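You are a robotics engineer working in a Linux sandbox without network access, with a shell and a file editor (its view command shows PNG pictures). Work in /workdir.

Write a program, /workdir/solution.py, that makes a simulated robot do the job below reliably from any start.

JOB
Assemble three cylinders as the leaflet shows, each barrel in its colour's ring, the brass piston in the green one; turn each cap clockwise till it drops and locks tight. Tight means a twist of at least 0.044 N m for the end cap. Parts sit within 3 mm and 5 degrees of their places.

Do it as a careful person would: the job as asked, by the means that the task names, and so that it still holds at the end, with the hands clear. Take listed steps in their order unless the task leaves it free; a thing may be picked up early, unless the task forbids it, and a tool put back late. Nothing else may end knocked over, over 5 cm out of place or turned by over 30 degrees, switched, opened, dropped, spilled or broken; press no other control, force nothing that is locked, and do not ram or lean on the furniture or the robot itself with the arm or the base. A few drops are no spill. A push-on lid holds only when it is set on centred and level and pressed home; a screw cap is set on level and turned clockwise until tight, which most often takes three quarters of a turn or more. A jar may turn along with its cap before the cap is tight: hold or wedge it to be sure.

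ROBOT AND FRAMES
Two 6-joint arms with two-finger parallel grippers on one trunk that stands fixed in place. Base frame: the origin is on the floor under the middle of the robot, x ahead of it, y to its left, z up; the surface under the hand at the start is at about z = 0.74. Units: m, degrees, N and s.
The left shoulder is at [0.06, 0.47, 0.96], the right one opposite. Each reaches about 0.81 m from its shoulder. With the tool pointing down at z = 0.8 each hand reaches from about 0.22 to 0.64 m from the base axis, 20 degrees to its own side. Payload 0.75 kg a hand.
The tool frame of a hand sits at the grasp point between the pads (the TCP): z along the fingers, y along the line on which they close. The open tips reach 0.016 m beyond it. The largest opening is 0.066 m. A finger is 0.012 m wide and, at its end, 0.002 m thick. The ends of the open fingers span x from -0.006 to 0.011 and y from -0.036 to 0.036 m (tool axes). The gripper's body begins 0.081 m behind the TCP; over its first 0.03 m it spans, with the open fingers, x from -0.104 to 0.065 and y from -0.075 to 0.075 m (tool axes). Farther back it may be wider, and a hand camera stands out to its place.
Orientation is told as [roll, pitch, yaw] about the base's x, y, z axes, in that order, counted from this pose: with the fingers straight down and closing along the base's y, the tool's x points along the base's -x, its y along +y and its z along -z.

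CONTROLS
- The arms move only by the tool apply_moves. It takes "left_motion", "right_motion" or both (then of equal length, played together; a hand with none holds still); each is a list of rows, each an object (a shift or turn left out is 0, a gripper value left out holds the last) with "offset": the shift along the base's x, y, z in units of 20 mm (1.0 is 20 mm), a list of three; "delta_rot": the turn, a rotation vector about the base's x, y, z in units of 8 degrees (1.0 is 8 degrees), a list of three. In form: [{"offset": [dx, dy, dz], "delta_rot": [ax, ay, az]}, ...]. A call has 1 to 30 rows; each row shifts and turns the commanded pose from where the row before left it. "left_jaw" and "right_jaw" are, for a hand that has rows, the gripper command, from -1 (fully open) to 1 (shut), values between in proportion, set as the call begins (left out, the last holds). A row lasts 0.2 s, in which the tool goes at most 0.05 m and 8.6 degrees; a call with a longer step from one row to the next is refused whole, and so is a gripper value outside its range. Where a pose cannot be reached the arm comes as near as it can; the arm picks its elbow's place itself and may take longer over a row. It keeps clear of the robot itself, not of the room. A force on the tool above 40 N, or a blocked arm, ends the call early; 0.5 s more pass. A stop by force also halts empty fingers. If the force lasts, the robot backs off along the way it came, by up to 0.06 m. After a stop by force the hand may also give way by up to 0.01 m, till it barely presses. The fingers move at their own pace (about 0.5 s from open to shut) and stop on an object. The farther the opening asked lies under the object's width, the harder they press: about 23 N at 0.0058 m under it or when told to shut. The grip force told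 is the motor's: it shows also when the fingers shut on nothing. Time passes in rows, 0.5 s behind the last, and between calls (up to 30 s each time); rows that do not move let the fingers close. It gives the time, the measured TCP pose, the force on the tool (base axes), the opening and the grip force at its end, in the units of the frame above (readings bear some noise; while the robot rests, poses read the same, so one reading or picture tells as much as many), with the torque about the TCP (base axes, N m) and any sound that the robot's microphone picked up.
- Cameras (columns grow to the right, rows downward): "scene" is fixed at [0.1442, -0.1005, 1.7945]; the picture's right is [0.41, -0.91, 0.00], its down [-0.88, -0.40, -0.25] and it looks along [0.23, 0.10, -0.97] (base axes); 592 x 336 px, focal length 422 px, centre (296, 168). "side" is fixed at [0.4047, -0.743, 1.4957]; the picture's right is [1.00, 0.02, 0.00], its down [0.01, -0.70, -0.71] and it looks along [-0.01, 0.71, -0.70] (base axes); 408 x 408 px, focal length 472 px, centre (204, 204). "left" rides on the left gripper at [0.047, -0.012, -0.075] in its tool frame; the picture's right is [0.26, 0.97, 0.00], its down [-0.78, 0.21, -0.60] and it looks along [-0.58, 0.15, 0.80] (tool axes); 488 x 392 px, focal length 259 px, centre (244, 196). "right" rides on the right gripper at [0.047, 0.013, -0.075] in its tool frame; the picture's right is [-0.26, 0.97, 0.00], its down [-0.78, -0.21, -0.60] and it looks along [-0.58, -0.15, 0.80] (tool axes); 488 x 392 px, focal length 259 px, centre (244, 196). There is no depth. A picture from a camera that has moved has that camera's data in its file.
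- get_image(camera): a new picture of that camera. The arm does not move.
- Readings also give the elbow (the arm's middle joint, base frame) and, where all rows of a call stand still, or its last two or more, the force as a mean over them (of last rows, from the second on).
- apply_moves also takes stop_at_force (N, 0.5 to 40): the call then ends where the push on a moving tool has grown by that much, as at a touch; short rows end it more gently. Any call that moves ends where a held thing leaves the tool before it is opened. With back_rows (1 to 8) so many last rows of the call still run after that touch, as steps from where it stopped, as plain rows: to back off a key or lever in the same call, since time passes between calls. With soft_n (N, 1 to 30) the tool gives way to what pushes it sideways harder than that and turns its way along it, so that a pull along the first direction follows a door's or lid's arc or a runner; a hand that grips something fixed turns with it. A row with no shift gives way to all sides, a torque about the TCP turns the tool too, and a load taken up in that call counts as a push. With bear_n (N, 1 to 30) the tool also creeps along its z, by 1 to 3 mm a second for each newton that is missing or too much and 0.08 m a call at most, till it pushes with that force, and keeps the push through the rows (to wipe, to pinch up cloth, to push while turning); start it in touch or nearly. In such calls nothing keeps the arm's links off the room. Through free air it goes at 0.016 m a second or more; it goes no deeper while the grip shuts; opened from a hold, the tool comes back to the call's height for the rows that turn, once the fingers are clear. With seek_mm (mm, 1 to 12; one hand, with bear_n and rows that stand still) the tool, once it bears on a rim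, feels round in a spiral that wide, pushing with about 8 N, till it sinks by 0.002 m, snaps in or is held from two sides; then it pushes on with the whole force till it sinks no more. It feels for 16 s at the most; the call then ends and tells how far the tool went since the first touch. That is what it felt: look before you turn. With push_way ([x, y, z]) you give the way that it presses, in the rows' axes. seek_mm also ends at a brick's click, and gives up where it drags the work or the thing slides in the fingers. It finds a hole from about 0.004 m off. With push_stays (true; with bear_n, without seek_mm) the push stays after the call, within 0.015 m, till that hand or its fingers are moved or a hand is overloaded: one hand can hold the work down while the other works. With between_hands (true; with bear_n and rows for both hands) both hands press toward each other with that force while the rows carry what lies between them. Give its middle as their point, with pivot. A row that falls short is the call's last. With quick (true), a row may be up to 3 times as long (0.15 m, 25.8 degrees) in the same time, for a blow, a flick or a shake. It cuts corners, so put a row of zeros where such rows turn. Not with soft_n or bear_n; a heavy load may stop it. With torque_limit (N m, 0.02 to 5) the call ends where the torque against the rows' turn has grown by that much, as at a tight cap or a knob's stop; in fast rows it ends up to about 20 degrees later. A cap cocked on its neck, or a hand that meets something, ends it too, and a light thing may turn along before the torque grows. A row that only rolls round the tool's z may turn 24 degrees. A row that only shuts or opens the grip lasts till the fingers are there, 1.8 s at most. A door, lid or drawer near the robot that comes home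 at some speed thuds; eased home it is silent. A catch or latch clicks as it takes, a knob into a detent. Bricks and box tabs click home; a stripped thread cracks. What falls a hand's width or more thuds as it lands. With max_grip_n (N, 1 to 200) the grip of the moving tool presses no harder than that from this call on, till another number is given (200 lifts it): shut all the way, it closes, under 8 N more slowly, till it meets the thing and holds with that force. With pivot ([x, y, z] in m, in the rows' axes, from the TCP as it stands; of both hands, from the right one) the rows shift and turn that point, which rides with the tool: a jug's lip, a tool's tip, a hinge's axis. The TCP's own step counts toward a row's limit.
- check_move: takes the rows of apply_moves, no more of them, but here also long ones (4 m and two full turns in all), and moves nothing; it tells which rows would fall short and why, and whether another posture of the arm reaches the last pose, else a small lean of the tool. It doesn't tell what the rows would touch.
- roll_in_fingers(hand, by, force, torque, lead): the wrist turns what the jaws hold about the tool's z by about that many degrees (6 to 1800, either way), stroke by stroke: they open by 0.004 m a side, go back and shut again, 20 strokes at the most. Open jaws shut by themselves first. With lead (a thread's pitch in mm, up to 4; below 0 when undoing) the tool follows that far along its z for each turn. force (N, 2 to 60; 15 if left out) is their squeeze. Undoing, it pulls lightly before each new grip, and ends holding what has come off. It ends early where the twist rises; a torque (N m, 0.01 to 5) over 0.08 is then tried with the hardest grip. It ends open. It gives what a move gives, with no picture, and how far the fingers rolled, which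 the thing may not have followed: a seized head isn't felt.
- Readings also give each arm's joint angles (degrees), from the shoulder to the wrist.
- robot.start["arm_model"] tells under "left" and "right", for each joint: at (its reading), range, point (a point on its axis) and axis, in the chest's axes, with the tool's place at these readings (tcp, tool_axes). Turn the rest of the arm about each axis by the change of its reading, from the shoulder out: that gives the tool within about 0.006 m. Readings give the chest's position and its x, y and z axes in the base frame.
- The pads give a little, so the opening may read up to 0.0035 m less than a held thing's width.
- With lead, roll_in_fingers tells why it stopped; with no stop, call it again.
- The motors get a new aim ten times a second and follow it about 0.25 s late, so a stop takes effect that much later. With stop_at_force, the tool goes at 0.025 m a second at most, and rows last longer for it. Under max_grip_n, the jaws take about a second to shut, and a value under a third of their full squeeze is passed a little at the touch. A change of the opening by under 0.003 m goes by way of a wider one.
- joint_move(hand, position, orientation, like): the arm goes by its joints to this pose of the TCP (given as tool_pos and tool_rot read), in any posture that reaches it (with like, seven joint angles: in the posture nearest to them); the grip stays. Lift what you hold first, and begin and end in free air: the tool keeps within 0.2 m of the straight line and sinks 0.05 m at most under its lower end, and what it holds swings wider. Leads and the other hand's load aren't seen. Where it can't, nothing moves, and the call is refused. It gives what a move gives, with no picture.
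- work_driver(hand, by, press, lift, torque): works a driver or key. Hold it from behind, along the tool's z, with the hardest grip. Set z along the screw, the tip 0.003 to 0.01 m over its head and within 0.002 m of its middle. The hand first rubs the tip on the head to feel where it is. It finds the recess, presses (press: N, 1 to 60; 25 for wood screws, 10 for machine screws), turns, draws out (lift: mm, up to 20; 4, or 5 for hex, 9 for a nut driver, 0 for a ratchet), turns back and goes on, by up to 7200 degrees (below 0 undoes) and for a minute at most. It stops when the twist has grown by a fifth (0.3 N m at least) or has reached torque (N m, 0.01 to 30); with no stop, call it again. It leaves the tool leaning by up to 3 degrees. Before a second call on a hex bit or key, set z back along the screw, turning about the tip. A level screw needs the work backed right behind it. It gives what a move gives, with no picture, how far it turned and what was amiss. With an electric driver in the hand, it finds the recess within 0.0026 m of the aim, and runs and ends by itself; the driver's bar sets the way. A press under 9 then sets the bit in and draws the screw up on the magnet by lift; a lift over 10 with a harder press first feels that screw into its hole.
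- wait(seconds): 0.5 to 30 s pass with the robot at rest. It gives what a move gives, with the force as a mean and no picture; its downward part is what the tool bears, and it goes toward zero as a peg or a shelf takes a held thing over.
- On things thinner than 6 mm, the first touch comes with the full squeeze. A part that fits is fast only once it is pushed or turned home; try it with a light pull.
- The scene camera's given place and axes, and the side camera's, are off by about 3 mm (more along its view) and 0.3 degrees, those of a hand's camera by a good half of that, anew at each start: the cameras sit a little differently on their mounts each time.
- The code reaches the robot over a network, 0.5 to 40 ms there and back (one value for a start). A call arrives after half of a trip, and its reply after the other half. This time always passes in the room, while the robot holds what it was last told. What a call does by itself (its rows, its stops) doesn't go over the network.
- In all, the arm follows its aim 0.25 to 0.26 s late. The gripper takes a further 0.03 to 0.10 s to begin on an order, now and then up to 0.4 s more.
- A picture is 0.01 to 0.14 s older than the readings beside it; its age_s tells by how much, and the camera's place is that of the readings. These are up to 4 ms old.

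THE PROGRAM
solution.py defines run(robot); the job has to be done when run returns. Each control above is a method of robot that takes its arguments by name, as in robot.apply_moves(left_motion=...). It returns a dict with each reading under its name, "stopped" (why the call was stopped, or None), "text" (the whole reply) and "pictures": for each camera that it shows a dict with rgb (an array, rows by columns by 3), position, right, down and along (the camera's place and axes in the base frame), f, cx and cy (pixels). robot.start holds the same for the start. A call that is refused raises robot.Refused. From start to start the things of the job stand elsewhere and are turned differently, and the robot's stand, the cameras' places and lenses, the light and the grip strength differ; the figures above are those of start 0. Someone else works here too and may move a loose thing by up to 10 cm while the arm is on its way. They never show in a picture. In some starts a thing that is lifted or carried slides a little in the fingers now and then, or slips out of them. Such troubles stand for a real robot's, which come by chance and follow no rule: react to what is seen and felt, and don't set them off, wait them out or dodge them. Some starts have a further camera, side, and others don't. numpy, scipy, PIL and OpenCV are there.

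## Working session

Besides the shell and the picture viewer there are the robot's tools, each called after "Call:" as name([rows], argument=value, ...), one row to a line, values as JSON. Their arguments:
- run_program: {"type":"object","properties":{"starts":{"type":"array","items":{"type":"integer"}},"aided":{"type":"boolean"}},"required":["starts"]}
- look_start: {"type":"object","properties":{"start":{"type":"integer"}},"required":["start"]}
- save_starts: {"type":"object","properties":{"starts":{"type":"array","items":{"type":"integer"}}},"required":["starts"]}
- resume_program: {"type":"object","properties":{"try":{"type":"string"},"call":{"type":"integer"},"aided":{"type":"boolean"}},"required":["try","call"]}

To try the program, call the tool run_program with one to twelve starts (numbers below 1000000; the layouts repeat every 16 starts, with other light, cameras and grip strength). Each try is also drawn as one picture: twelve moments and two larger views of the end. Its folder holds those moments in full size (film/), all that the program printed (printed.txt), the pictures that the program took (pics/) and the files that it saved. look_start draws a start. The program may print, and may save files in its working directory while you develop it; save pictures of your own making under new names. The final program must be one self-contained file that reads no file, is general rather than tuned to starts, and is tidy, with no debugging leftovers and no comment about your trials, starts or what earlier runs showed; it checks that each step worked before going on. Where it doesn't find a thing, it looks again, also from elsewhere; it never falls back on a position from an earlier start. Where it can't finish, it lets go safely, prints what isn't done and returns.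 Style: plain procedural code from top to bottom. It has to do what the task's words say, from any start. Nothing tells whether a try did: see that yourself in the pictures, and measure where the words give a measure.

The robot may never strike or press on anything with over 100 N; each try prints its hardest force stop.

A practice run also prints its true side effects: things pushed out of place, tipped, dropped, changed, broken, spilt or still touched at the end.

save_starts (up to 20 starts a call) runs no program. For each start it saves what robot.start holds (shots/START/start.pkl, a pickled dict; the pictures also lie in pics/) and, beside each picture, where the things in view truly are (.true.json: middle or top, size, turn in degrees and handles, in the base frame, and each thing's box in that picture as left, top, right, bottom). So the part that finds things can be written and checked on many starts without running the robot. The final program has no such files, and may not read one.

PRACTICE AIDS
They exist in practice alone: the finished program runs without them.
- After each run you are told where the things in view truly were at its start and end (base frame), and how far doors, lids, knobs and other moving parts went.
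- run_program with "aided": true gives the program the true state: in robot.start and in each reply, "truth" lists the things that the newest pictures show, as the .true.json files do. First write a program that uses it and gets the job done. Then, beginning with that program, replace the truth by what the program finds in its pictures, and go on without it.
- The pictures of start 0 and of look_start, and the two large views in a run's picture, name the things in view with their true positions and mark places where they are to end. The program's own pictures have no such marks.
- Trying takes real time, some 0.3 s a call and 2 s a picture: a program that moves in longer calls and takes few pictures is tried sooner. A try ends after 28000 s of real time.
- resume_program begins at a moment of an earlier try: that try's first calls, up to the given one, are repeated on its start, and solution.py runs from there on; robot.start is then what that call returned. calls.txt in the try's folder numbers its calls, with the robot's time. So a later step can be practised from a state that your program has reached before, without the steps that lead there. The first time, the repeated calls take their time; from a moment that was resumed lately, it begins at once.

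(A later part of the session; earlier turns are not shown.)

```bash
cd /workdir && ls && wc -l lib/*.py && cat lib/h_finish.py
```

```text
build.py
dev
exp
lib
lib_034
lib_036
lib_040
lib_041
lib_042
lib_045
lib_ok033
lib_old1
lib_old2
lib_old3
pics
runs
shots
solution.py
solution_033.py
solution_040.py
solution_042.py
solution_045.py
start0
v
  138 lib/a_kin.py
  170 lib/b_move.py
  349 lib/c_see.py
  151 lib/d_find.py
  148 lib/e_plan.py
  227 lib/f_survey.py
  328 lib/g_handle.py
  205 lib/h_finish.py
   78 lib/i_run.py
 1794 total


# ---------------------------------------------------------------- checking the fit, and locking the caps

# A part is home when its rim is less than this far above its place; a cap is tight at this twist, in N m.
FLUSH, TIGHT = 1.9 * MM, 0.06
# The fingertips' height over the jig's plate for a nudge, in millimetres.
NUDGE_HEIGHTS = {"barrel": 18, "piston": 30, "spring": 28, "cap": 26.5}
PRESS = 20.0
# The openings at which both fingertips stand on a cap, and on a spring.
PRESS_OPENING, SLIDE_OPENING = 25 * MM, 11.5 * MM
# A spring has play in a wide bore; farther than this from its middle, it is slid there.
CENTRED = 1.5 * MM
PAD_CORNERS = np.array([(10, 0, 16.4), (-6, 0, 16.4)]) * MM
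STROKE = np.arange(0, 91, 10) * DEG


def press_pose(top, yaw, tilt, corners=TIPS):
    """The pose in which both fingertips stand on a part, on either side of its middle."""
    hand = hand_pose(np.zeros(3), yaw, tilt)
    tips = carry(hand, corners)
    return frame(top - tips[tips[:, 2] < tips[:, 2].min() + 0.5 * MM].mean(0)) @ hand


def plan_stroke(world, top):
    """The arm, tilt and first yaw that suit best for turning a cap clockwise."""
    boxes = obstacles(world, but=top)
    costs = np.array([[[strain(arm, press_pose(top, yaw, tilt), PRESS_OPENING, boxes) + 3 * abs(tilt)
                        for yaw in YAWS] for tilt in TILTS] for arm in world["arms"]])
    costs = np.max([np.roll(costs, k, 2) for k in range(len(STROKE))], 0)
    dbg(" stroke", cheapest(world, costs)[0]["hand"], np.degrees(cheapest(world, costs)[1:]), costs.min())  #D
    return cheapest(world, costs)


def stroke(arm, poses, push):
    """Turns the hand through these poses; gives the twist about the vertical on the way to each."""
    twists = []
    for pose in poses[1:]:
        drive(arm, np.linspace(arm["aim"], joints_for(arm, pose), 4)[1:], rest=0, push=push)
        twists.append(arm["reply"][arm["hand"] + "_torque"][2])
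    return np.array(twists)


def turn_cap(world, cap):
    """Turns a cap clockwise under the fingertips, whose push also holds its barrel; gives the last stroke's twist."""
    top = carry(cap["pose"], (0, 0, SIZES["cap"][1]))
    arm, tilt, yaw = plan_stroke(world, top)
    above = [raised(press_pose(top, yaw - turn, tilt), 0.02) for turn in STROKE]
    travel(world, arm, above[0], PRESS_OPENING)
    idle = stroke(arm, above, 0)
    for _ in range(2):
        drive(arm, [joints_for(arm, pose) for pose in above[::-1]])
        view = look(world, arm)
        pose = locate(view, "cap", cap["pose"], 3 * MM, (2, 2, 2, 0.5, 0.5, 0.01))[0]
        note("lock", view=slim(view), fits=[("cap", pose)])  #D
        poses = [press_pose(carry(pose, (0, 0, SIZES["cap"][1])), yaw - turn, tilt) for turn in STROKE]
        glide(arm, raised(poses[0], 5 * MM), pace=5 * MM)
        settle(arm, raised(poses[0], 5 * MM))
        glide(arm, poses[0], pace=2 * MM)
        drive(arm, [arm["aim"]] * 5, push=np.linspace(2, PRESS, 5))
        twist = stroke(arm, poses, PRESS) - idle
        dbg("  twist", twist, step_between(poses[-1], true_pose(arm))[:3] / MM, arm["push"], tru(pose, "cap"), tru(pose, cap["ring"] + " barrel"))  #D
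        drive(arm, [arm["aim"]] * 4, rest=0, push=np.linspace(PRESS, 0, 4))
        glide(arm, raised(poses[-1], 0.02), pace=4 * MM)
    return min(np.median(twist), np.median(twist[-4:]))


def outer_fit(view, part, axis):
    """How a barrel or a cap sits, and the level way in which it would have to slide."""
    kind, seat = part["kind"], raised(axis, SEATS[sort_of(part["kind"])] * MM)
    pose, score = max((locate(view, kind, raised(seat, height * MM), reach * MM, (2, 2, 2, 5, 5, 0.01))
                       for height, reach in ((0, 5), (4, 5), (4, 18))), key=lambda fit: fit[1])
    shift, turn = step_between(seat, pose).reshape(2, 3)
    dbg("  " + sort_of(kind), score, np.r_[shift / MM, turn / DEG], tru(pose, kind), tru(pose, part["ring"] + " barrel"))  #D
    note("outer", view=slim(view), fits=[(kind, pose)])  #D
    if score < 0.45 or not looks_right(view, kind, pose):
        return "missing", None
    if shift[2] + 0.7 * SIZES[kind][0] * length(turn) < FLUSH and length(shift) < 4 * MM:
        return "home", None
    return "caught" if length(turn) > 2 * DEG else "perched", np.cross(turn, (0, 0, 0.02)) - shift * (1, 1, 0)


def spring_offset(view, axis, play):
    """The level shift from a bore's middle at which the dark ring of its spring shows."""
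    shifts = level_shifts(play, 0.2 * MM)
    shifts = shifts[length(shifts) <= play]
    coils = carry(axis, np.vstack([circle(6.9, z, count=48)[:, :3] for z in (16, 19, 22)]))
    redness = np.log(sample(view["image"], project(view, coils + shifts[:, None])) + 8) @ (2, 0, -1)
    return shifts[redness.mean(1).argmin()]


def inner_fit(world, view, part, axis):
    """The same for a piston or a spring: it must show inside the bore, and must not cover the bore's rim.

    A spring shows as a ring that is darker than the bore was with the piston alone.
    """
    def around(image, radius):
        return sample(image, project(view, carry(axis, circle(radius, 23, count=60)[:, :3])))

    bore = SHAPES[part["ring"] + " barrel"]["tubes"][1, 2] / MM
    rim = around(view["image"], bore + 1)
    bare = np.median(rim, 0)
    covered = (length(rim - bare) > 0.3 * length(bare)) & (around(view["clear"], bore + 1) > 0.99)
    colours = np.array([around(view["image"], radius) for radius in np.arange(4.5, bore, 0.5)])
    part["shade"] = np.percentile((3 * colours[..., :2].max(2) - 2 * colours[..., 2]).min(0), 15) / (bare.max() + 1)
    if part["kind"] == "spring":
        there = part["shade"] < 0.65 * fitted_part(world, part["ring"], "piston")["shade"]
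    else:
        there = around(colour_map(view, part["kind"].split()[0]), 2.6).mean() > 0.3
    dbg("  inner", part["kind"], there, part["shade"], covered.mean(), tru(axis, part["kind"]))  #D
    note("inner", view=slim(view), fits=[(part["ring"] + " barrel", axis)])  #D
    if covered.mean() > 0.06:
        return "caught", -axis[:3, :3] @ circle(3, 0, count=60)[covered, :3].mean(0)
    if there and part["kind"] == "spring":
        offset = spring_offset(view, axis, (bore - 7.4) * MM)
        part["offset"] = offset; dbg("NOTE o%.1f" % (length(offset) / MM))  #D
        if length(offset) > CENTRED and part["slides"] < 4:
            return "off centre", -offset
    return "home" if there else "missing", None


def inspect(world, part):
    """Looks how a fitted part sits; also notes how its barrel is turned."""
    sort = sort_of(part["kind"])
    place = carry(ring_pose(world["jig"], part["ring"]), (0, 0, 23 * MM))
    view = look_at(world, world["arms"], place, 0.03, best_tilt=0 if sort == "cap" else -27 * DEG)
    if view is None:
        raise RuntimeError(f"the {part['ring']} ring is out of sight")
    axis = axis_seen(world, view, part["ring"])[0]
    state, way = outer_fit(view, part, axis) if sort in ("barrel", "cap") else inner_fit(world, view, part, axis)
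    if sort != "cap":
        fitted_part(world, part["ring"], "barrel")["pose"][:3, :3] = rot_z(bearing(turned_to_gap(view, axis)[:, 0]))
        dbg("  gap error", phase_error(fitted_part(world, part["ring"], "barrel")["pose"], part["ring"] + " barrel", 110))  #D
    return state, way


def nudge(world, part, way):
    """Slides a part that has not dropped the given way, by closing the fingers gently round its barrel's axis."""
    place = ring_pose(world["jig"], part["ring"])[:3, 3]
    shift = min(0.7 * MM, 5 * MM - length(way)) * rot_z(bearing(way))[:, 0]
    shift[2] = (NUDGE_HEIGHTS[sort_of(part["kind"])] - GRIPS["cap"][0]) * MM
    costs = grip_costs(world, "cap", frame(place + shift * (0, 0, 1))) + 20 * np.cos(YAWS - bearing(way)) ** 2
    arm, tilt, yaw = cheapest(world, costs)
    travel(world, arm, raised(grip_pose("cap", frame(place + shift), yaw, tilt), 0.02), 58 * MM)
    place = axis_seen(world, look(world, arm), part["ring"])[0][:3, 3]
    goal = grip_pose("cap", frame(place + shift), yaw, tilt)
    glide(arm, goal, pace=3 * MM)
    if settle(arm, goal, across=0.6 * MM, upward=0.8 * MM) or settle(arm, goal, across=1.2 * MM, upward=1.2 * MM):
        set_jaws(arm, 0, LIGHT_GRIP, rows=8)
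    dbg("NOTE n%d" % (arm["opening"] / MM))  #D
    let_go(arm)


def slide_spring(world, part, way):
    """Stands the corners of both pads lightly on a spring, and slides it this way to the middle of its bore."""
    height = (0, 0, SEATS["spring"] * MM + SIZES["spring"][1])
    top = carry(ring_pose(world["jig"], part["ring"]), height) - way
    boxes = obstacles(world, but=top)
    costs = np.array([[[strain(arm, press_pose(top, yaw, tilt, PAD_CORNERS), FULL_OPENING, boxes)
                        + 3 * abs(tilt - BEST_TILTS["spring"]) + 20 * (abs(tilt) < 15 * DEG)
                        for yaw in YAWS] for tilt in TILTS] for arm in world["arms"]])
    arm, tilt, yaw = cheapest(world, costs + 20 * np.sin(YAWS - bearing(way)) ** 2)
    travel(world, arm, raised(press_pose(top, yaw, tilt, PAD_CORNERS), 0.015), FULL_OPENING)
    top = carry(axis_seen(world, look(world, arm), part["ring"])[0], height) - way
    top = top + part.pop("test", 0); dbg(" slide", arm["hand"], tilt / DEG, yaw / DEG, way / MM, tru(part["pose"], "spring"))  #D
    goal = press_pose(top, yaw, tilt, PAD_CORNERS)
    tips = carry(invert(goal), top)
    glide(arm, raised(goal, 6 * MM), pace=3 * MM, **jaw_order(arm, SLIDE_OPENING))
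    settle(arm, raised(goal, 6 * MM), across=0.6 * MM, point=tips)
    lower(arm, tips, top, 2.5 * MM)
    dbg("RESULT x @", int(tilt / DEG), ((carry(true_pose(arm), tips) - top) @ rot_z(bearing(way)) / MM).round(1))  #D
    for _ in range(8):
        miss = (top + way - carry(true_pose(arm), tips))[:2]
        dbg("   drag", (carry(true_pose(arm), tips) - top - way) @ rot_z(bearing(way)) / MM, arm["push"], arm["opening"] / MM, tru(part["pose"], "spring"), tru(part["pose"], part["ring"] + " barrel"))  #D
        if miss @ way[:2] < 0.4 * MM * length(way):
            break
        turns = joint_step(arm, np.r_[0.5 * miss, np.zeros(4)], tips, np.array([0, 1, 0, 1, 1, 1]))
        turns[1] = max(turns[1], 0.001 * DEG)  # The shoulder keeps bearing down.
        trim(arm, turns)
    glide(arm, raised(true_pose(arm), 0.02), pace=4 * MM)
    dbg("   after", tru(part["pose"], "spring"), tru(part["pose"], part["ring"] + " barrel"))  #D


def finish_part(world, part):
    """Looks at a fitted part, and helps it on if it has not dropped; a cap that has is turned until it is tight."""
    state, way = inspect(world, part)
    is_cap, twist = part["kind"] == "cap", part.pop("twist", 0.0)
    if state == "missing":
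        lose(world, part)
    elif state == "off centre":
        part["slides"] += 1
        slide_spring(world, part, way)
    elif is_cap and state != "home" and part["nudges"] >= (3 if state == "caught" else 1):
        # Its lugs rest on the barrel's ledges, so it is set on anew, a little farther clockwise.
        pose = mouth_pose(world, "cap", part["ring"]) @ frame((0, 0, -MM), rot_z(37 * DEG))
        dbg("NOTE again")  #D
        fit_part(world, {"kind": "cap", "pose": pose, "lugs known": True}, part["ring"])
    elif state != "home":
        part["nudges"] += 1
        nudge(world, part, way)
    elif is_cap and twist < TIGHT:
        part["twist"] = turn_cap(world, part)
    else:
        part["done"] = True
        if is_cap: dbg(" LOCKED", part["ring"], tru(part["pose"], "cap"), tru(part["pose"], part["ring"] + " barrel"))  #D
```

```bash
cd /workdir && cat lib/g_handle.py && cat exp/slide.py
```

```text
# ---------------------------------------------------------------- picking up and setting down

# For each sort of part, in millimetres: the fingertips' height on it, its width there, and the grip in newtons.
GRIPS = {"barrel": (14, 39.2, 200), "piston": (13.5, 7, 200), "spring": (9.5, 14.7, 8), "cap": (3.5, 39.2, 200)}
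# In millimetres above the jig's plate: the mouth that a part enters, and the seat on which it ends.
MOUTHS = {"barrel": 7.8, "piston": 23.4, "spring": 23.4, "cap": 25}
SEATS = {"barrel": 0, "piston": 2.5, "spring": 7, "cap": 21}
# The tilt of the hand at which each sort is handled best.
BEST_TILTS = {"barrel": -20 * DEG, "piston": -20 * DEG, "spring": -25 * DEG, "cap": 5 * DEG}
TIPS = np.array([(10, 0, 16.4), (-1.2, 0, 16.6)]) * MM
LIGHT_GRIP = 3
RELAY_COST = 4.0
SLIDES = np.array([0, 3, 6, 9]) * MM
# For fitting a part in the fingers: the spread, the swings in degrees that are tried, the margin by which
# a slide or a swing must match better, and the least match that is trusted.
IN_HAND = {"barrel": ((1.5, 0.6, 1, 1, 4, 1), [0], 0.06, 0.35),
           "piston": ((1.5, 0.12, 0.05, 0.05, 4, 0.05), [0], 0.12, 0.35),
           "spring": ((1.5, 0.5, 0.05, 4, 8, 0.05), [0, -15, 15], 0.05, 0.64),
           "cap": ((1.5, 0.6, 1, 1, 4, 1), [0], 0.06, 0.35)}


def sort_of(kind):
    return kind.split()[-1]


def open_width(kind):
    return (GRIPS[sort_of(kind)][1] + 13) * MM


def grip_pose(kind, pose, yaw, tilt):
    """The hand's pose for gripping a part that has this pose."""
    hand = hand_pose(np.zeros(3), yaw, tilt)
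    height = GRIPS[sort_of(kind)][0] * MM - carry(hand, TIPS)[:, 2].min()
    return frame(carry(pose, (0, 0, height))) @ hand


def grip_costs(world, kind, pose):
    """How awkward it is to hold a part at this pose, for each arm, tilt and yaw."""
    boxes = obstacles(world, but=pose[:3, 3])
    return np.array([[[strain(arm, grip_pose(kind, pose, yaw, tilt), open_width(kind), boxes)
                       + 3 * (tilt - BEST_TILTS[sort_of(kind)]) ** 2
                       for yaw in YAWS] for tilt in TILTS] for arm in world["arms"]])


def cheapest(world, costs):
    arm, tilt, yaw = np.unravel_index(costs.argmin(), costs.shape)
    return world["arms"][arm], TILTS[tilt], YAWS[yaw]


def plan_grip(world, part, seat):
    """For each arm, tilt and yaw: the cost of bringing the part to its seat, and whether one grip will do."""
    take, give = grip_costs(world, part["kind"], part["pose"]), grip_costs(world, part["kind"], seat)
    relayed = give.min() + RELAY_COST * (1 + 2 * world["relays"])
    if part.get("lugs known"):
        turn = round((bearing(part["pose"][:, 0]) - bearing(seat[:, 0])) / YAWS[1])
        give = np.min([np.roll(give, turn + k * len(YAWS) // 3, 2) for k in range(3)], 0)
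    else:
        give = np.broadcast_to(give.min(2, keepdims=True), give.shape)
    return take + np.minimum(give, relayed), give < relayed


def lose(world, part):
    forget(world, part)
    world["lost at"] = part["pose"][:3, 3]
    world["misses"].append((part["kind"], part["pose"][:2, 3]))
    raise RuntimeError(f"the {part['kind']} is not where it was")


def read_lugs(world, cap):
    view = look_at(world, world["arms"], carry(cap["pose"], (0, 0, 16 * MM)), 0.03, tilts=np.array([30, 35, 40]) * DEG,
                   best_tilt=40 * DEG)
    if not view or not examine(view, cap, 15 * MM):
        lose(world, cap)
    cap.update({"pose": turned_to_lug(view, cap["pose"]), "lugs known": True})
    dbg("  lug error", phase_error(cap["pose"], "cap", 60))  #D
    note("lugs", view=slim(view), fits=[("cap", cap["pose"])])  #D


def approach(world, part, seat):
    """Brings a hand over the part; gives the arm, the grip's yaw and tilt, and whether that grip reaches the seat."""
    chosen = None
    for _ in range(3):
        costs, direct = plan_grip(world, part, seat)
        if chosen is not None and costs[chosen] < costs.min() + 1.5:
            break
        if costs.min() >= HOPELESS:
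            lose(world, part)
        chosen = np.unravel_index(costs.argmin(), costs.shape)
        arm, tilt, yaw = cheapest(world, costs)
        dbg(" plan", part["kind"], part["pose"][:3, 3] / MM, arm["hand"], "tilt", tilt / DEG, "yaw", yaw / DEG, "cost", costs.min(), direct[chosen])  #D
        travel(world, arm, raised(grip_pose(part["kind"], part["pose"], yaw, tilt), 0.04 * np.cos(tilt)), FULL_OPENING)
        view = look(world, arm)
        there = examine(view, part, 15 * MM) and (tilt > 33 * DEG or looks_right(view, part["kind"], part["pose"]))
        if not there:
            forget(world, part)
        note_parts(world, view)
        if not there:
            lose(world, part)
    return arm, yaw, tilt, direct[chosen]


def pick_up(world, arm, part, yaw, tilt):
    """Grips the part that the hand hovers over, and lifts it."""
    kind = part["kind"]
    tips, width, force = GRIPS[sort_of(kind)]
    above = SIZES[kind][1] + (6 - tips) * MM
    glide(arm, raised(grip_pose(kind, part["pose"], yaw, tilt), above), **jaw_order(arm, open_width(kind)))
    if not examine(hand_view(arm), part, 4 * MM):
        lose(world, part)
    goal = grip_pose(kind, part["pose"], yaw, tilt)
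    settle(arm, raised(goal, above), across=1.5 * MM, upward=3 * MM)
    glide(arm, goal, pace=3 * MM)
    settle(arm, goal, upward=(0.7 if kind == "cap" else 1.3) * MM, tries=10)
    dbg("  at grip", step_between(goal, true_pose(arm)) / np.repeat([MM, DEG], 3))  #D
    set_jaws(arm, 0, force, rows=8)
    dbg("  closed", arm["opening"] / MM)  #D
    if abs(arm["opening"] / MM - width) > 2.5:
        raise RuntimeError(f"the fingers have missed the {kind}")
    forget(world, part)
    pose = invert(true_pose(arm)) @ part["pose"]
    squared = nudged(pose, np.r_[0, -pose[1, 3], 0, np.cross(pose[:3, 2], pose[:3, 2] * (1, 0, 1))])
    arm["held"] = dict(part, pose=squared, gripped=squared)
    glide(arm, raised(goal, 0.03))
    check_hold(hand_view(arm))


def is_holding(arm):
    return arm["held"] is not None and abs(arm["opening"] / MM - GRIPS[sort_of(arm["held"]["kind"])][1]) < 3


def check_hold(view):
    """Refits the pose of the part in the fingers, but for its spin. It may have slid, and a spring may have swung."""
    arm, kind, gripped = view["arm"], view["held"]["kind"], view["held"]["gripped"]
    if not is_holding(arm):
        raise RuntimeError(f"the {kind} has slipped")
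    spread, swings, margin, least = IN_HAND[sort_of(kind)]
    guesses = [frame(PINCH, rot_y(swing * DEG)) @ frame(-PINCH) @ gripped @ frame((0, 0, -slide))
               for slide in SLIDES for swing in swings]
    fits = [locate(dict(view, camera=arm["mount"]), kind, guess, (5 * MM, 0), spread) for guess in guesses]
    pose, score = max(fits, key=lambda fit: fit[1] + margin * (fit is fits[0]))
    dbg("  slides", np.array([fit[1] for fit in fits]))  #D
    if score > least:
        view["held"]["pose"] = nudged(gripped, np.r_[(pose - gripped)[:3, 3], np.cross(gripped[:3, 2], pose[:3, 2])])
    dbg("  held", score, step_between(gripped, view["held"]["pose"]) / np.repeat([MM, DEG], 3), "lean", lean(view["tool"] @ pose) / DEG, tru(view["tool"] @ pose, kind))  #D
    note("held", view=slim(view), fits=[(kind, view["tool"] @ pose)])  #D


def holding_pose(arm, target, height=0.0):
    """The pose of the hand that has the held part at this height over the target."""
    return raised(target @ invert(arm["held"]["pose"]), height)


def easiest(world, arm, targets, turns=YAWS):
    """Of these poses for the held part, each spun by any of the turns, the least awkward one."""
    boxes = obstacles(world, but=targets[0][:3, 3])
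    return min((target @ frame(axes=rot_z(turn)) for target in targets for turn in turns), key=lambda target: (
        strain(arm, holding_pose(arm, target), arm["opening"], boxes) + detour(arm, holding_pose(arm, target))))


def let_go(arm):
    """Stops bearing down, opens the fingers a little, and rises clear. Fingers that meet a wall are eased off it.

    The grip is slackened first, since a hard grip that snaps open jolts the work.
    """
    drive(arm, [arm["q"]], rest=0)
    if is_holding(arm):
        set_jaws(arm, 0, LIGHT_GRIP)
    wide = min(arm["opening"] + 8 * MM, FULL_OPENING)
    set_jaws(arm, wide, rows=6)
    if arm["opening"] < wide - 3 * MM:
        dbg("NOTE wall")  #D
        set_jaws(arm, arm["opening"] - 1.3 * MM, rows=8)
    arm["held"] = None
    glide(arm, raised(true_pose(arm), 0.035), pace=5 * MM)


def free_spot(world, arms):
    """A place on the bare mat that these arms reach with ease."""
    room = cv2.distanceTransform(np.uint8(world["mat"] > 0), cv2.DIST_L2, 3)[::6, ::6].ravel() * CELL
    places, boxes = FIELD[::6, ::6].reshape(-1, 3), obstacles(world)
    room = np.minimum(room + 0.03, [gap(place[None], boxes[boxes[:, 6] > TABLE]) for place in places])
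    stretch = np.max([abs(length(places[:, :2] - SHOULDER[arm["hand"]][:2]) - 0.45) for arm in arms], 0)
    return places[np.argmin(stretch + 3 * np.maximum(0.07 - room, 0) + 0.3 * length(places - world["jig"][:3, 3]))]


def set_down(world, arm, arms):
    """Stands the held part on the mat, where these arms reach it."""
    target = easiest(world, arm, [frame(free_spot(world, arms))])
    dbg(" set down", target[:3, 3] / MM)  #D
    travel(world, arm, holding_pose(arm, target, 0.02))
    check_hold(look(world, arm))
    glide(arm, holding_pose(arm, target, 8 * MM), pace=4 * MM)
    lower(arm, arm["held"]["pose"][:3, 3], np.r_[foot(arm)[:2], TABLE], 6 * MM)
    spin = bearing(true_pose(arm) @ arm["held"]["pose"][:, 0])
    world["loose"].append(dict(arm["held"], pose=frame((*foot(arm)[:2], TABLE), rot_z(spin)), score=1.0, range=0.3))
    let_go(arm)


# ---------------------------------------------------------------- fitting parts

# How a part is led in: its cant in degrees, and how deep it must go in millimetres.
ENTRIES = {"barrel": (0, 4.5), "piston": (12, 7), "spring": (4, 4.3), "cap": (0, 2.8)}
SINK = 1.3 * MM


def foot(arm):
    """Where the middle of the held part's underside is."""
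    return carry(true_pose(arm), arm["held"]["pose"][:3, 3])


def lower(arm, point, place, depth, sway=np.zeros(3), patience=0):
    """Lowers a point of the tool, such as the held part's foot, to a place and on by a depth, with a light push.

    While it stands on something, it is rubbed to and fro and urged aside by sway, for patience steps.
    """
    first, sunk, rubs, aside, unloaded = true_pose(arm), 0.5 * MM, 0, np.zeros(3), [1.0]
    trail = []  #D
    for _ in range(30 + patience):
        start, before = carry(true_pose(arm), point), aside
        spare = np.median(unloaded) + (5 if start[2] > place[2] + 2.5 * MM else 1.8) - arm["push"]
        if sunk >= 0.5 * MM:
            unloaded.append(arm["push"])
        elif spare < 0:
            rubs += 1
            aside = rubs * sway + (0.6 + 0.1 * rubs) * MM * rot_z(2.6 * rubs)[:, 0]
        if start[2] <= place[2] - depth or rubs > patience or length((place - start)[:2]) > 6 * MM:
            break
        miss = 0.35 * (place + before - start) + aside - before
        miss = np.r_[miss[:2], -np.clip(sunk, 0, SINK), 0, 0, step_between(true_pose(arm), first)[5]]
        turns = joint_step(arm, miss, point, np.array([0, 1, 0, 1, 1, 1]))
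        turns[1] = -SINK * np.clip((spare + 1) / 2.5, 0.01, 1) / jacobian(arm["q"])[2, 1]
        trim(arm, turns)
        sunk = start[2] - carry(true_pose(arm), point)[2]
        trail.append(np.r_[(carry(true_pose(arm), point) - place) @ outward(arm, place) / MM, rubs])  #D
    if arm["held"]: note("lower", trail=np.array(trail), kind=arm["held"]["kind"], place=place)  #D
    if arm["held"]: dbg("  lower", len(trail), (foot(arm) - place + (0, 0, depth)) / MM, rubs, tru(frame(foot(arm)), arm["held"]["kind"]))  #D


def fitted_part(world, ring, sort):
    return next((part for part in world["fitted"] if part["ring"] == ring and sort_of(part["kind"]) == sort), None)


def axis_seen(world, view, ring):
    """The pose of a ring, or of the barrel in it, as a close view shows it; and how sure the match is."""
    blockers = blockers_in(world, view)
    jig, score = locate(view, "jig", world["jig"] if view["jig"] is None else view["jig"], 3 * MM,
                        (2, 2, 1, 0.3, 0.3, 0.3), blockers)
    barrel = fitted_part(world, ring, "barrel")
    if barrel is None or not barrel["done"]:
        return ring_pose(jig, ring), score
    others = [blocker for blocker in blockers if blocker[1] is not barrel["pose"]]
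    pose, share = locate(view, barrel["kind"], ring_pose(jig, ring), 1.5 * MM, (1, 1, 0.3, 0.1, 0.1, 0.01), others)
    return (pose, max(score, share)) if share > 0.3 else (ring_pose(jig, ring), score)


def sight_mouth(world, arm, ring, mouth, height):
    """Holds the part over the mouth and looks at both; gives the mouth's pose as it is seen."""
    glide(arm, holding_pose(arm, mouth, height), pace=4 * MM)
    view = look(world, arm)
    check_hold(view)
    axis, score = axis_seen(world, view, ring)
    place = carry(axis, (0, 0, MOUTHS[sort_of(arm["held"]["kind"])] * MM))
    dbg("  axis", score, (place - mouth[:3, 3]) / MM)  #D
    note("axis", view=slim(view), fits=[(ring + " barrel", axis)])  #D
    return frame(place, mouth[:3, :3]) if score > 0.5 else mouth


def insert(world, arm, ring, seat):
    """Brings the held part into its ring or barrel, and lets it go there.

    A canted part lands with its low edge inside the mouth, and that edge leads it in. A cap is only set on.
    """
    sort = sort_of(arm["held"]["kind"])
    cant, depth = ENTRIES[sort]
    turn = np.r_[0, 0, 0, cant * DEG * outward(arm, seat[:3, 3])[:, 1]]
    mouth = easiest(world, arm, [nudged(seat, turn), nudged(seat, -turn)], YAWS[::12 if sort == "cap" else 1])
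    travel(world, arm, holding_pose(arm, mouth, 0.022))
    mouth = sight_mouth(world, arm, ring, mouth, 0.02)
    for attempt in range(4):
        mouth = sight_mouth(world, arm, ring, mouth, 9 * MM)
        sway = 2.5 * MM * mouth[:3, 2] * (1, 1, 0)
        target = frame(0.2 * MM * attempt * rot_z(2.4 * attempt)[:, 0] - 2 * sway) @ mouth
        settle(arm, holding_pose(arm, target, 8 * MM), upward=3 * MM, point=arm["held"]["pose"][:3, 3])
        lower(arm, arm["held"]["pose"][:3, 3], target[:3, 3], depth * MM, sway, patience=12 * (sort != "cap"))
        miss = (foot(arm) - target[:3, 3]) / MM
        if miss[2] < -0.6 * depth or (sort == "cap" and np.all(abs(miss) < (1.5, 1.5, 3))):
            if sort == "spring":
                centring = np.r_[(mouth[:3, 3] - foot(arm))[:2], max(-depth - miss[2], 0) * MM]
                settle(arm, frame(centring) @ true_pose(arm), tries=4)
            return let_go(arm)
    glide(arm, holding_pose(arm, mouth, 0.02), pace=4 * MM)
    raise RuntimeError(f"the {sort} does not go in")


def mouth_pose(world, kind, ring):
    barrel = fitted_part(world, ring, "barrel")
    return raised(barrel["pose"] if barrel else ring_pose(world["jig"], ring), MOUTHS[sort_of(kind)] * MM)


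def choose_part(world, kind, ring):
    """The loose part of this kind that is surest and easiest to bring to the ring."""
    if not loose_parts(world, kind):
        search(world, kind)
    return min(loose_parts(world, kind), key=lambda part: (
        plan_grip(world, part, mouth_pose(world, kind, ring))[0].min() + 60 * max(0.65 - part["score"], 0)))


def fit_part(world, part, ring):
    """Moves a part: into its place if one grip will do, or else to where the next grip can."""
    kind, seat = part["kind"], mouth_pose(world, part["kind"], ring)
    if kind == "cap" and not part.get("lugs known"):
        read_lugs(world, part)
    arm, yaw, tilt, direct = approach(world, part, seat)
    pick_up(world, arm, part, yaw, tilt)
    forget(world, fitted_part(world, ring, sort_of(kind)))
    if direct:
        try:
            insert(world, arm, ring, seat)
        finally:
            if not is_holding(arm):
                pose = raised(ring_pose(world["jig"], ring), SEATS[sort_of(kind)] * MM)
                world["fitted"].append(dict(kind=kind, ring=ring, pose=pose, done=False, nudges=0, slides=0))
    else:
        nearest = min(world["arms"], key=lambda other: length(seat[:3, 3] - SHOULDER[other["hand"]]))
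        set_down(world, arm, [arm, nearest])
        world["relays"] += 1
def run(robot):
    global CENTRED
    world = {"robot": robot, "arms": [new_arm(robot, hand) for hand in SIDES], "jig": None, "leaflet": None,
             "mat": np.zeros(FIELD.shape[:2]), "stand": [], "loose": [], "fitted": [], "misses": [], "vain searches": 0, "relays": 0}
    survey(world)
    world["lost at"] = world["jig"][:3, 3]; CENTRED = 9
    for ring in ("yellow", "white"):
        for kind in (ring + " barrel", "red piston", "spring"): do_step(world, kind, ring)
        part = fitted_part(world, ring, "spring")
        for i in range(10):
            o = part["offset"]; goal = np.zeros(3) if length(o) > 1.5 * MM else 2.6 * MM * rot_z(2.4 * i)[:, 0]
            part["test"] = goal
            slide_spring(world, part, goal - o)
            state = inspect(world, part)[0]; R = rot_z(bearing(goal - o))
            dbg("RESULT", "in" if not goal.any() else "out", state, "%.1f" % (length(goal - o) / MM), ((part["offset"] - o) @ R / MM)[:2].round(1))
```

```bash
cd /workdir && cat lib/a_kin.py lib/b_move.py lib/i_run.py; cat build.py
```

```text
"""Assembles three cylinders in the jig: barrels, then pistons, then springs, then bayonet caps.

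Poses are 4 x 4 matrices in the base frame, lengths are metres and joint angles radians.
"""
import itertools

import cv2
import numpy as np
from scipy.spatial.transform import Rotation

MM = 0.001
DEG = np.pi / 180
TABLE = 0.74
SIDES = {"left": 1, "right": -1}


# ---------------------------------------------------------------- poses

def frame(place=(0, 0, 0), axes=np.eye(3)):
    pose = np.eye(4)
    pose[:3, :3], pose[:3, 3] = axes, place
    return pose


def rot_y(angle):
    c, s = np.cos(angle), np.sin(angle)
    return np.array([[c, 0, s], [0, 1, 0], [-s, 0, c]])


def rot_z(angle):
    c, s = np.cos(angle), np.sin(angle)
    return np.array([[c, -s, 0], [s, c, 0], [0, 0, 1]])


def invert(pose):
    return frame(-pose[:3, 3] @ pose[:3, :3], pose[:3, :3].T)


def carry(pose, points):
    """Points given in the pose's own frame, told in the frame outside it."""
    return np.asarray(points) @ pose[:3, :3].T + pose[:3, 3]


def raised(pose, height):
    return frame((0, 0, height)) @ pose


def nudged(pose, step):
    """The pose shifted by step[:3] and turned on the spot by the rotation vector step[3:]."""
    return frame(pose[:3, 3] + step[:3], Rotation.from_rotvec(step[3:]).as_matrix() @ pose[:3, :3])


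def step_between(a, b):
    turn = Rotation.from_matrix(b[:3, :3] @ a[:3, :3].T).as_rotvec()
    return np.concatenate([b[:3, 3] - a[:3, 3], turn])


def length(vectors):
    return np.linalg.norm(vectors, axis=-1)


def lean(pose):
    """Angle between the pose's z axis and the vertical."""
    return np.arccos(np.clip(pose[2, 2], -1, 1))


def bearing(way):
    return np.arctan2(way[1], way[0])


def grid(*axes):
    return np.stack(np.meshgrid(*axes, indexing="ij"), -1).reshape(-1, len(axes))


# ---------------------------------------------------------------- arm model

SHOULDER = {"left": np.array([0.06, 0.47, 0.96]), "right": np.array([0.06, -0.47, 0.96])}
UPPER_ARM, FOREARM, WRIST, ELBOW_CRANK = 0.30585, 0.3, 0.1997, 11.227 * DEG
JOINT_SIGNS = {"left": np.array([-1, 1, 1, -1, 1, -1]), "right": np.ones(6)}
JOINT_LOW = np.array([-120, -70, 24, -120, 9, -170]) * DEG
JOINT_HIGH = np.array([120, 69.5, 160, 120, 120, 170]) * DEG
# Spread of the arm's errors: joint offsets, sag per metre of lever, shift of the stand.
ERROR_SPREAD = np.r_[np.array([2, 1, 1, 3, 2, 3]) * DEG, np.array([0.01, 1, 2, 6, 6, 0.01]) * DEG,
                     12 * MM, 12 * MM, 5 * MM]


def forward(hand, q):
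    """Tool pose for the joints waist, shoulder, elbow, forearm roll, wrist pitch and wrist roll."""
    forearm = rot_z(q[0]) @ rot_y(q[1] + q[2])
    axes = forearm @ rot_z(q[3]) @ rot_y(q[4]) @ rot_z(q[5])
    upper = rot_z(q[0]) @ rot_y(q[1] + ELBOW_CRANK)
    return frame(SHOULDER[hand] + UPPER_ARM * upper[:, 2] + FOREARM * forearm[:, 2] + WRIST * axes[:, 2], axes)


def inverse(hand, pose):
    """Joints for a tool pose; beyond reach, those of the stretched arm."""
    wrist = pose[:3, 3] - WRIST * pose[:3, 2] - SHOULDER[hand]
    bend = np.arccos(np.clip((wrist @ wrist - UPPER_ARM ** 2 - FOREARM ** 2) / (2 * UPPER_ARM * FOREARM), -1, 1))
    waist = np.arctan2(wrist[1], wrist[0])
    upper = (np.arctan2(np.hypot(*wrist[:2]), wrist[2])
             - np.arctan2(FOREARM * np.sin(bend), UPPER_ARM + FOREARM * np.cos(bend)))
    rest = (rot_z(waist) @ rot_y(upper + bend)).T @ pose[:3, :3]
    return np.array([waist, upper - ELBOW_CRANK, bend + ELBOW_CRANK, np.arctan2(rest[1, 2], rest[0, 2]),
                     np.arccos(np.clip(rest[2, 2], -1, 1)), np.arctan2(rest[2, 1], -rest[2, 0])])


def jacobian(q, point=(0, 0, 0)):
    """Shift of a point of the tool, and turn of the tool, for a unit turn of each joint."""
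    waist = rot_z(q[0])
    forearm = waist @ rot_y(q[1] + q[2])
    rolled = forearm @ rot_z(q[3])
    tool = rolled @ rot_y(q[4]) @ rot_z(q[5])
    elbow = UPPER_ARM * (waist @ rot_y(q[1] + ELBOW_CRANK))[:, 2]
    wrist = elbow + FOREARM * forearm[:, 2]
    axes = np.array([waist[:, 2], waist[:, 1], waist[:, 1], forearm[:, 2], rolled[:, 1], tool[:, 2]])
    pivots = np.array([np.zeros(3), np.zeros(3), elbow, wrist, wrist, wrist])
    return np.vstack([np.cross(axes, wrist + WRIST * tool[:, 2] + tool @ point - pivots).T, axes.T])


def joint_error(arm, q):
    return arm["errors"][:6] - arm["errors"][6:12] * jacobian(q)[2]


def true_pose(arm, q=None):
    """Where the tool truly is when its joints read q (by default, as they read now)."""
    q = arm["q"] if q is None else q
    return frame(arm["errors"][12:]) @ forward(arm["hand"], q + joint_error(arm, q))


def joints_for(arm, pose):
    """The joint readings at which the tool truly has this pose."""
    q = inverse(arm["hand"], frame(-arm["errors"][12:]) @ pose)
    return q - joint_error(arm, q - arm["errors"][:6])


def outward(arm, place):
    """Level axes whose x points from the arm's shoulder to the place."""
    return rot_z(bearing(place - SHOULDER[arm["hand"]]))


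# ---------------------------------------------------------------- motion

# Half the dead band that friction gives each joint, its droop per metre of lever, its stiffness in N m per radian.
PLAY = np.array([0.14, 0.6, 0.35, 0.12, 0.1, 0.3]) * DEG
DROOP = np.array([0, 2.1, 1.7, 1.8, 1.5, 0]) * DEG
STIFFNESS = np.array([45, 260, 240, 60, 55, 10])
FULL_OPENING = 66 * MM
ROW_UNITS = np.repeat([20 * MM, 8 * DEG], 3)
PINCH = np.array([4.2, 0, 12]) * MM


def new_arm(robot, hand):
    arm = {"robot": robot, "hand": hand, "errors": np.zeros(len(ERROR_SPREAD)), "sightings": [],
           "side": np.zeros(6), "wiggle": 1.2 * DEG, "held": None, "parked": False, "camera known": False,
           "shunned": [], "elbow slack": 0.0}
    take_readings(arm, robot.start)
    arm["aim"], arm["command"] = arm["q"], forward(hand, arm["q"])
    arm["mount"] = invert(forward(hand, arm["q"])) @ camera_pose(robot.start["pictures"][hand])
    return arm


def take_readings(arm, reply):
    """Notes a reply's readings; the tool pose and the joint angles are merged into one set of joints."""
    hand = arm["hand"]
    axes = Rotation.from_euler("xyz", reply[hand + "_tool_rot"], degrees=True).as_matrix() @ rot_y(np.pi)
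    q = np.radians(np.delete(reply[hand + "_joint angles"], 2)) * JOINT_SIGNS[hand]
    weight = np.repeat([DEG / MM, 1], 3)
    miss = step_between(forward(hand, q), frame(reply[hand + "_tool_pos"], axes)) * weight
    system = np.vstack([jacobian(q) * weight[:, None], np.eye(6)])
    arm["q"] = q + np.linalg.lstsq(system, np.r_[miss, np.zeros(6)], rcond=None)[0]
    arm["opening"], arm["push"] = reply[hand + "_grip_width"], reply[hand + "_force"][2]
    arm["reply"] = reply


def balanced(q, push=0.0):
    """The command under which the joints rest at q while the fingers bear down with push newtons."""
    return q + jacobian(q, PINCH)[2] * (DROOP - push / STIFFNESS)


def hold_here(arm):
    """Commands the pose that the arm has, so that its command is known again after a stop."""
    arm["aim"], arm["side"] = arm["q"], np.zeros(6)
    arm["command"] = forward(arm["hand"], balanced(arm["q"]))
    angles = Rotation.from_matrix(arm["command"][:3, :3] @ rot_y(np.pi)).as_euler("xyz", degrees=True)
    try:
        take_readings(arm, arm["robot"].joint_move(
            hand=arm["hand"], position=arm["command"][:3, 3].tolist(), orientation=angles.tolist(),
            like=list(arm["reply"][arm["hand"] + "_joint angles"])))
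    except arm["robot"].Refused:
        arm["command"] = forward(arm["hand"], arm["q"])


def send(arm, rows, **options):
    """Plays the rows, and notes how far the elbow's command lies from where its motor would be idle."""
    for first in range(0, len(rows), 30):
        reply = arm["robot"].apply_moves(**{arm["hand"] + "_motion": rows[first:first + 30]}, **options)
        take_readings(arm, reply)
        if reply["stopped"]:
            hold_here(arm)
            if any(rows):
                raise RuntimeError(reply["stopped"])
    torque = jacobian(arm["q"])[:, 2] @ np.r_[reply[arm["hand"] + "_force"], reply[arm["hand"] + "_torque"]]
    slack = (inverse(arm["hand"], arm["command"]) - balanced(arm["q"]))[2] + torque / STIFFNESS[2]
    arm["elbow slack"] += 0.3 * (np.clip(slack, -1.5 * DEG, 1.5 * DEG) - arm["elbow slack"])


def poses_between(hand, start, end):
    """Poses, at most one row apart, that lead evenly from one set of joints to another."""
    count = 1
    while True:
        poses = [forward(hand, q) for q in np.linspace(start, end, count + 1)]
        steps = np.array([step_between(a, b) for a, b in zip(poses, poses[1:])])
        excess = max(length(steps[:, :3]).max() / 0.04, length(steps[:, 3:]).max() / (8.4 * DEG))
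        if excess <= 1:
            return poses[1:]
        count = int(np.ceil(count * excess))


def rows_to(arm, q):
    """The rows that move the arm's command to these joints, rounded as the robot would round them."""
    rows = []
    for pose in poses_between(arm["hand"], inverse(arm["hand"], arm["command"]), q):
        step = np.round(step_between(arm["command"], pose) / ROW_UNITS / 0.005) * 0.005
        arm["command"] = nudged(arm["command"], step * ROW_UNITS)
        rows.append({"offset": step[:3].tolist(), "delta_rot": step[3:].tolist()})
    return rows


def within_range(path):
    """A list of joint readings, with each joint held at its end where the path would pass that."""
    return np.clip(np.unwrap(path, axis=0), JOINT_LOW - 2 * DEG, JOINT_HIGH + DEG)


def drive(arm, path, rest=2, push=0.0, **options):
    """Follows a list of joint readings, allowing for friction, while bearing down with push newtons."""
    rows = []
    for q, force in zip(within_range([arm["aim"], *path])[1:], np.broadcast_to(push, len(path))):
        arm["side"] = np.clip(arm["side"] + (q - arm["aim"]) / (0.1 * DEG), -1, 1)
        if force:
            arm["side"][1] = 1
        rows += rows_to(arm, balanced(q, force) + arm["side"] * PLAY)
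        arm["aim"] = q
    send(arm, rows + [{}] * rest, **options)
    if abs(arm["q"] - arm["aim"])[:5].max() > 2.5 * DEG:
        dbg("  short", arm["q"] / DEG, arm["aim"] / DEG)  #D
        arm["shunned"].append(arm["aim"])
        hold_here(arm)
        raise RuntimeError("the arm has fallen short")


def line(arm, start, goal, pace):
    """Joints that lead the tool in a straight line, by pace at a time."""
    step = step_between(start, goal)
    count = int(max(length(step[:3]) / pace, length(step[3:]) / (7 * DEG))) + 1
    return [joints_for(arm, nudged(start, step * (i + 1) / count)) for i in range(count)]


def glide(arm, goal, pace=10 * MM, **options):
    drive(arm, line(arm, true_pose(arm, arm["aim"]), goal, pace), **options)


def joint_step(arm, miss, point, free):
    """The turns of the free joints that shift a point of the tool by miss[:3], and turn it by miss[3:] if they can."""
    weight = np.array([1, 1, 1, 0.02, 0.02, 0.02])
    turns = np.linalg.lstsq(jacobian(arm["q"], point) * free * weight[:, None], miss * weight, rcond=None)[0]
    return turns * free


def trim(arm, turns):
    """Turns the joints a little, without bearing down hard.

    A joint that has stuck is urged on harder, and one that is to stay is eased. The arm ignores tiny
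    orders, so each comes with a small roll of the wrist, to and fro.
    """
    rest, side = balanced(arm["q"]), np.sign(turns)
    rest[2] += arm["elbow slack"]
    urge = inverse(arm["hand"], arm["command"]) - rest
    urge[:3] = (side * np.maximum(side * urge, 0.7 * PLAY))[:3]
    urge[5] = arm["wiggle"] = -arm["wiggle"]
    command = rest + np.clip(urge + turns, -3 * DEG, 3 * DEG)
    command[1] = min(command[1], balanced(arm["q"], 9.0)[1] + PLAY[1])
    send(arm, rows_to(arm, command))
    arm["aim"], arm["side"] = arm["q"], np.zeros(6)


def settle(arm, goal, across=0.9 * MM, upward=1.6 * MM, point=PINCH, tries=10):
    """In free air: trims the joints till a point of the tool is where the goal pose has it.

    The big joints move in jerks, so the last millimetres are left to the wrist.
    """
    for _ in range(tries):
        pose = true_pose(arm)
        miss = np.r_[carry(goal, point) - carry(pose, point), step_between(pose, goal)[3:]]
        if length(miss[:2]) < across and abs(miss[2]) < upward and length(miss[3:5]) < DEG + across / WRIST:
            return True
        off = abs(joints_for(arm, goal) - arm["q"]) / DEG
        free = np.array([off[0] > 0.3, abs(miss[2]) > 0.8 * upward or off[2] > 0.8, off[2] > 0.8, 1, 1, 1])
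        trim(arm, 0.6 * joint_step(arm, miss, point, free))
    dbg("   unsettled", miss / np.repeat([MM, DEG], 3))  #D
    return False


def jaw_order(arm, opening, force=200):
    return {arm["hand"] + "_jaw": float(np.clip(1 - 2 * opening / FULL_OPENING, -1, 1)), "max_grip_n": force}


def set_jaws(arm, opening, force=200, rows=4):
    send(arm, [{}] * rows, **jaw_order(arm, opening, force))


# ---------------------------------------------------------------- the job

STEPS = ([(ring + " barrel", ring) for ring in RINGS]
         + [("brass piston" if ring == "green" else "red piston", ring) for ring in RINGS]
         + [(kind, ring) for kind in ("spring", "cap") for ring in RINGS])
ATTEMPTS, MISHAPS = 30, 10


def is_done(world, kind, ring):
    part = fitted_part(world, ring, sort_of(kind))
    return part is not None and part["done"]


def steps_left(world):
    return [step for step in STEPS if not is_done(world, *step)]


def free_hands(world):
    """Sets down what a hand still holds, and lifts both hands clear of the work."""
    for arm in world["arms"]:
        if is_holding(arm):
            set_down(world, arm, [arm])
        elif not arm["parked"]:
            if arm["held"] is not None:
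                world["lost at"] = foot(arm)
            let_go(arm)


def do_step(world, kind, ring):
    world["relays"], mishaps, trouble = 0, 0, None
    for _ in range(ATTEMPTS):
        try:
            if trouble:
                free_hands(world)
            trouble, part = None, fitted_part(world, ring, sort_of(kind))
            if part is None:
                dbg("STEP", kind, ring)  #D
                fit_part(world, choose_part(world, kind, ring), ring)
            else:
                finish_part(world, part)
        except (RuntimeError, world["robot"].Refused) as error:
            dbg("TROUBLE", error)  #D
            trouble, mishaps = error, mishaps + 1
            if mishaps == MISHAPS:
                raise
        if is_done(world, kind, ring):
            return
    raise RuntimeError(f"the {kind} for the {ring} ring does not go home")


def withdraw(world):
    """Leaves both hands empty and clear of the work."""
    for _ in range(3):
        try:
            free_hands(world)
            for arm in world["arms"]:
                park(world, arm)
            return
        except (RuntimeError, world["robot"].Refused) as trouble:
            print("Hindered in withdrawing:", trouble)


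def run(robot):
    world = {"robot": robot, "arms": [new_arm(robot, hand) for hand in SIDES], "jig": None, "leaflet": None,
             "mat": np.zeros(FIELD.shape[:2]), "stand": [], "loose": [], "fitted": [], "misses": [],
             "vain searches": 0}
    try:
        survey(world)
        world["lost at"] = world["jig"][:3, 3]
        for kind, ring in STEPS:
            do_step(world, kind, ring)
    except (RuntimeError, robot.Refused) as trouble:
        print("Stopped:", trouble)
    withdraw(world)
    for kind, ring in steps_left(world):
        print(f"Not done: the {kind} for the {ring} ring")
import sys,glob,re
# build.py [exp/file.py | dev | final] [out]
mode=sys.argv[1]; out=sys.argv[2] if len(sys.argv)>2 else 'solution.py'
src=''.join(open(f).read() for f in sorted(glob.glob('/workdir/lib/*.py')))
if mode=='final': src=''.join(l for l in src.splitlines(True) if not l.rstrip().endswith('#D'))
else:
    if mode!='dev': src+='\n\n'+open(mode).read()
    src+=open('/workdir/dev/devwrap.py').read()
compile(src,out,'exec'); open(out,'w').write(src)
```

```bash
cd /workdir && ls runs | tail -20; grep -h -A14 " slide " runs/051_*/printed.txt | head -90 | cut -c1-200
```

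```text
047_start650001
047_start70007
047_start780007
047_start870010
047_start900009
048_start314171
048_start314172
048_start314173
048_start314174
048_start314175
048_start314176
048_start314177
048_start314178
048_start314179
048_start314180
049_start200
049_start207
050_start207
051_start203
051_start70007
```

```bash
cd /workdir && grep -h -E " slide |drag|after|RESULT" runs/051_start203/printed.txt | head -100 | cut -c1-190
```

```text
(no output)
```

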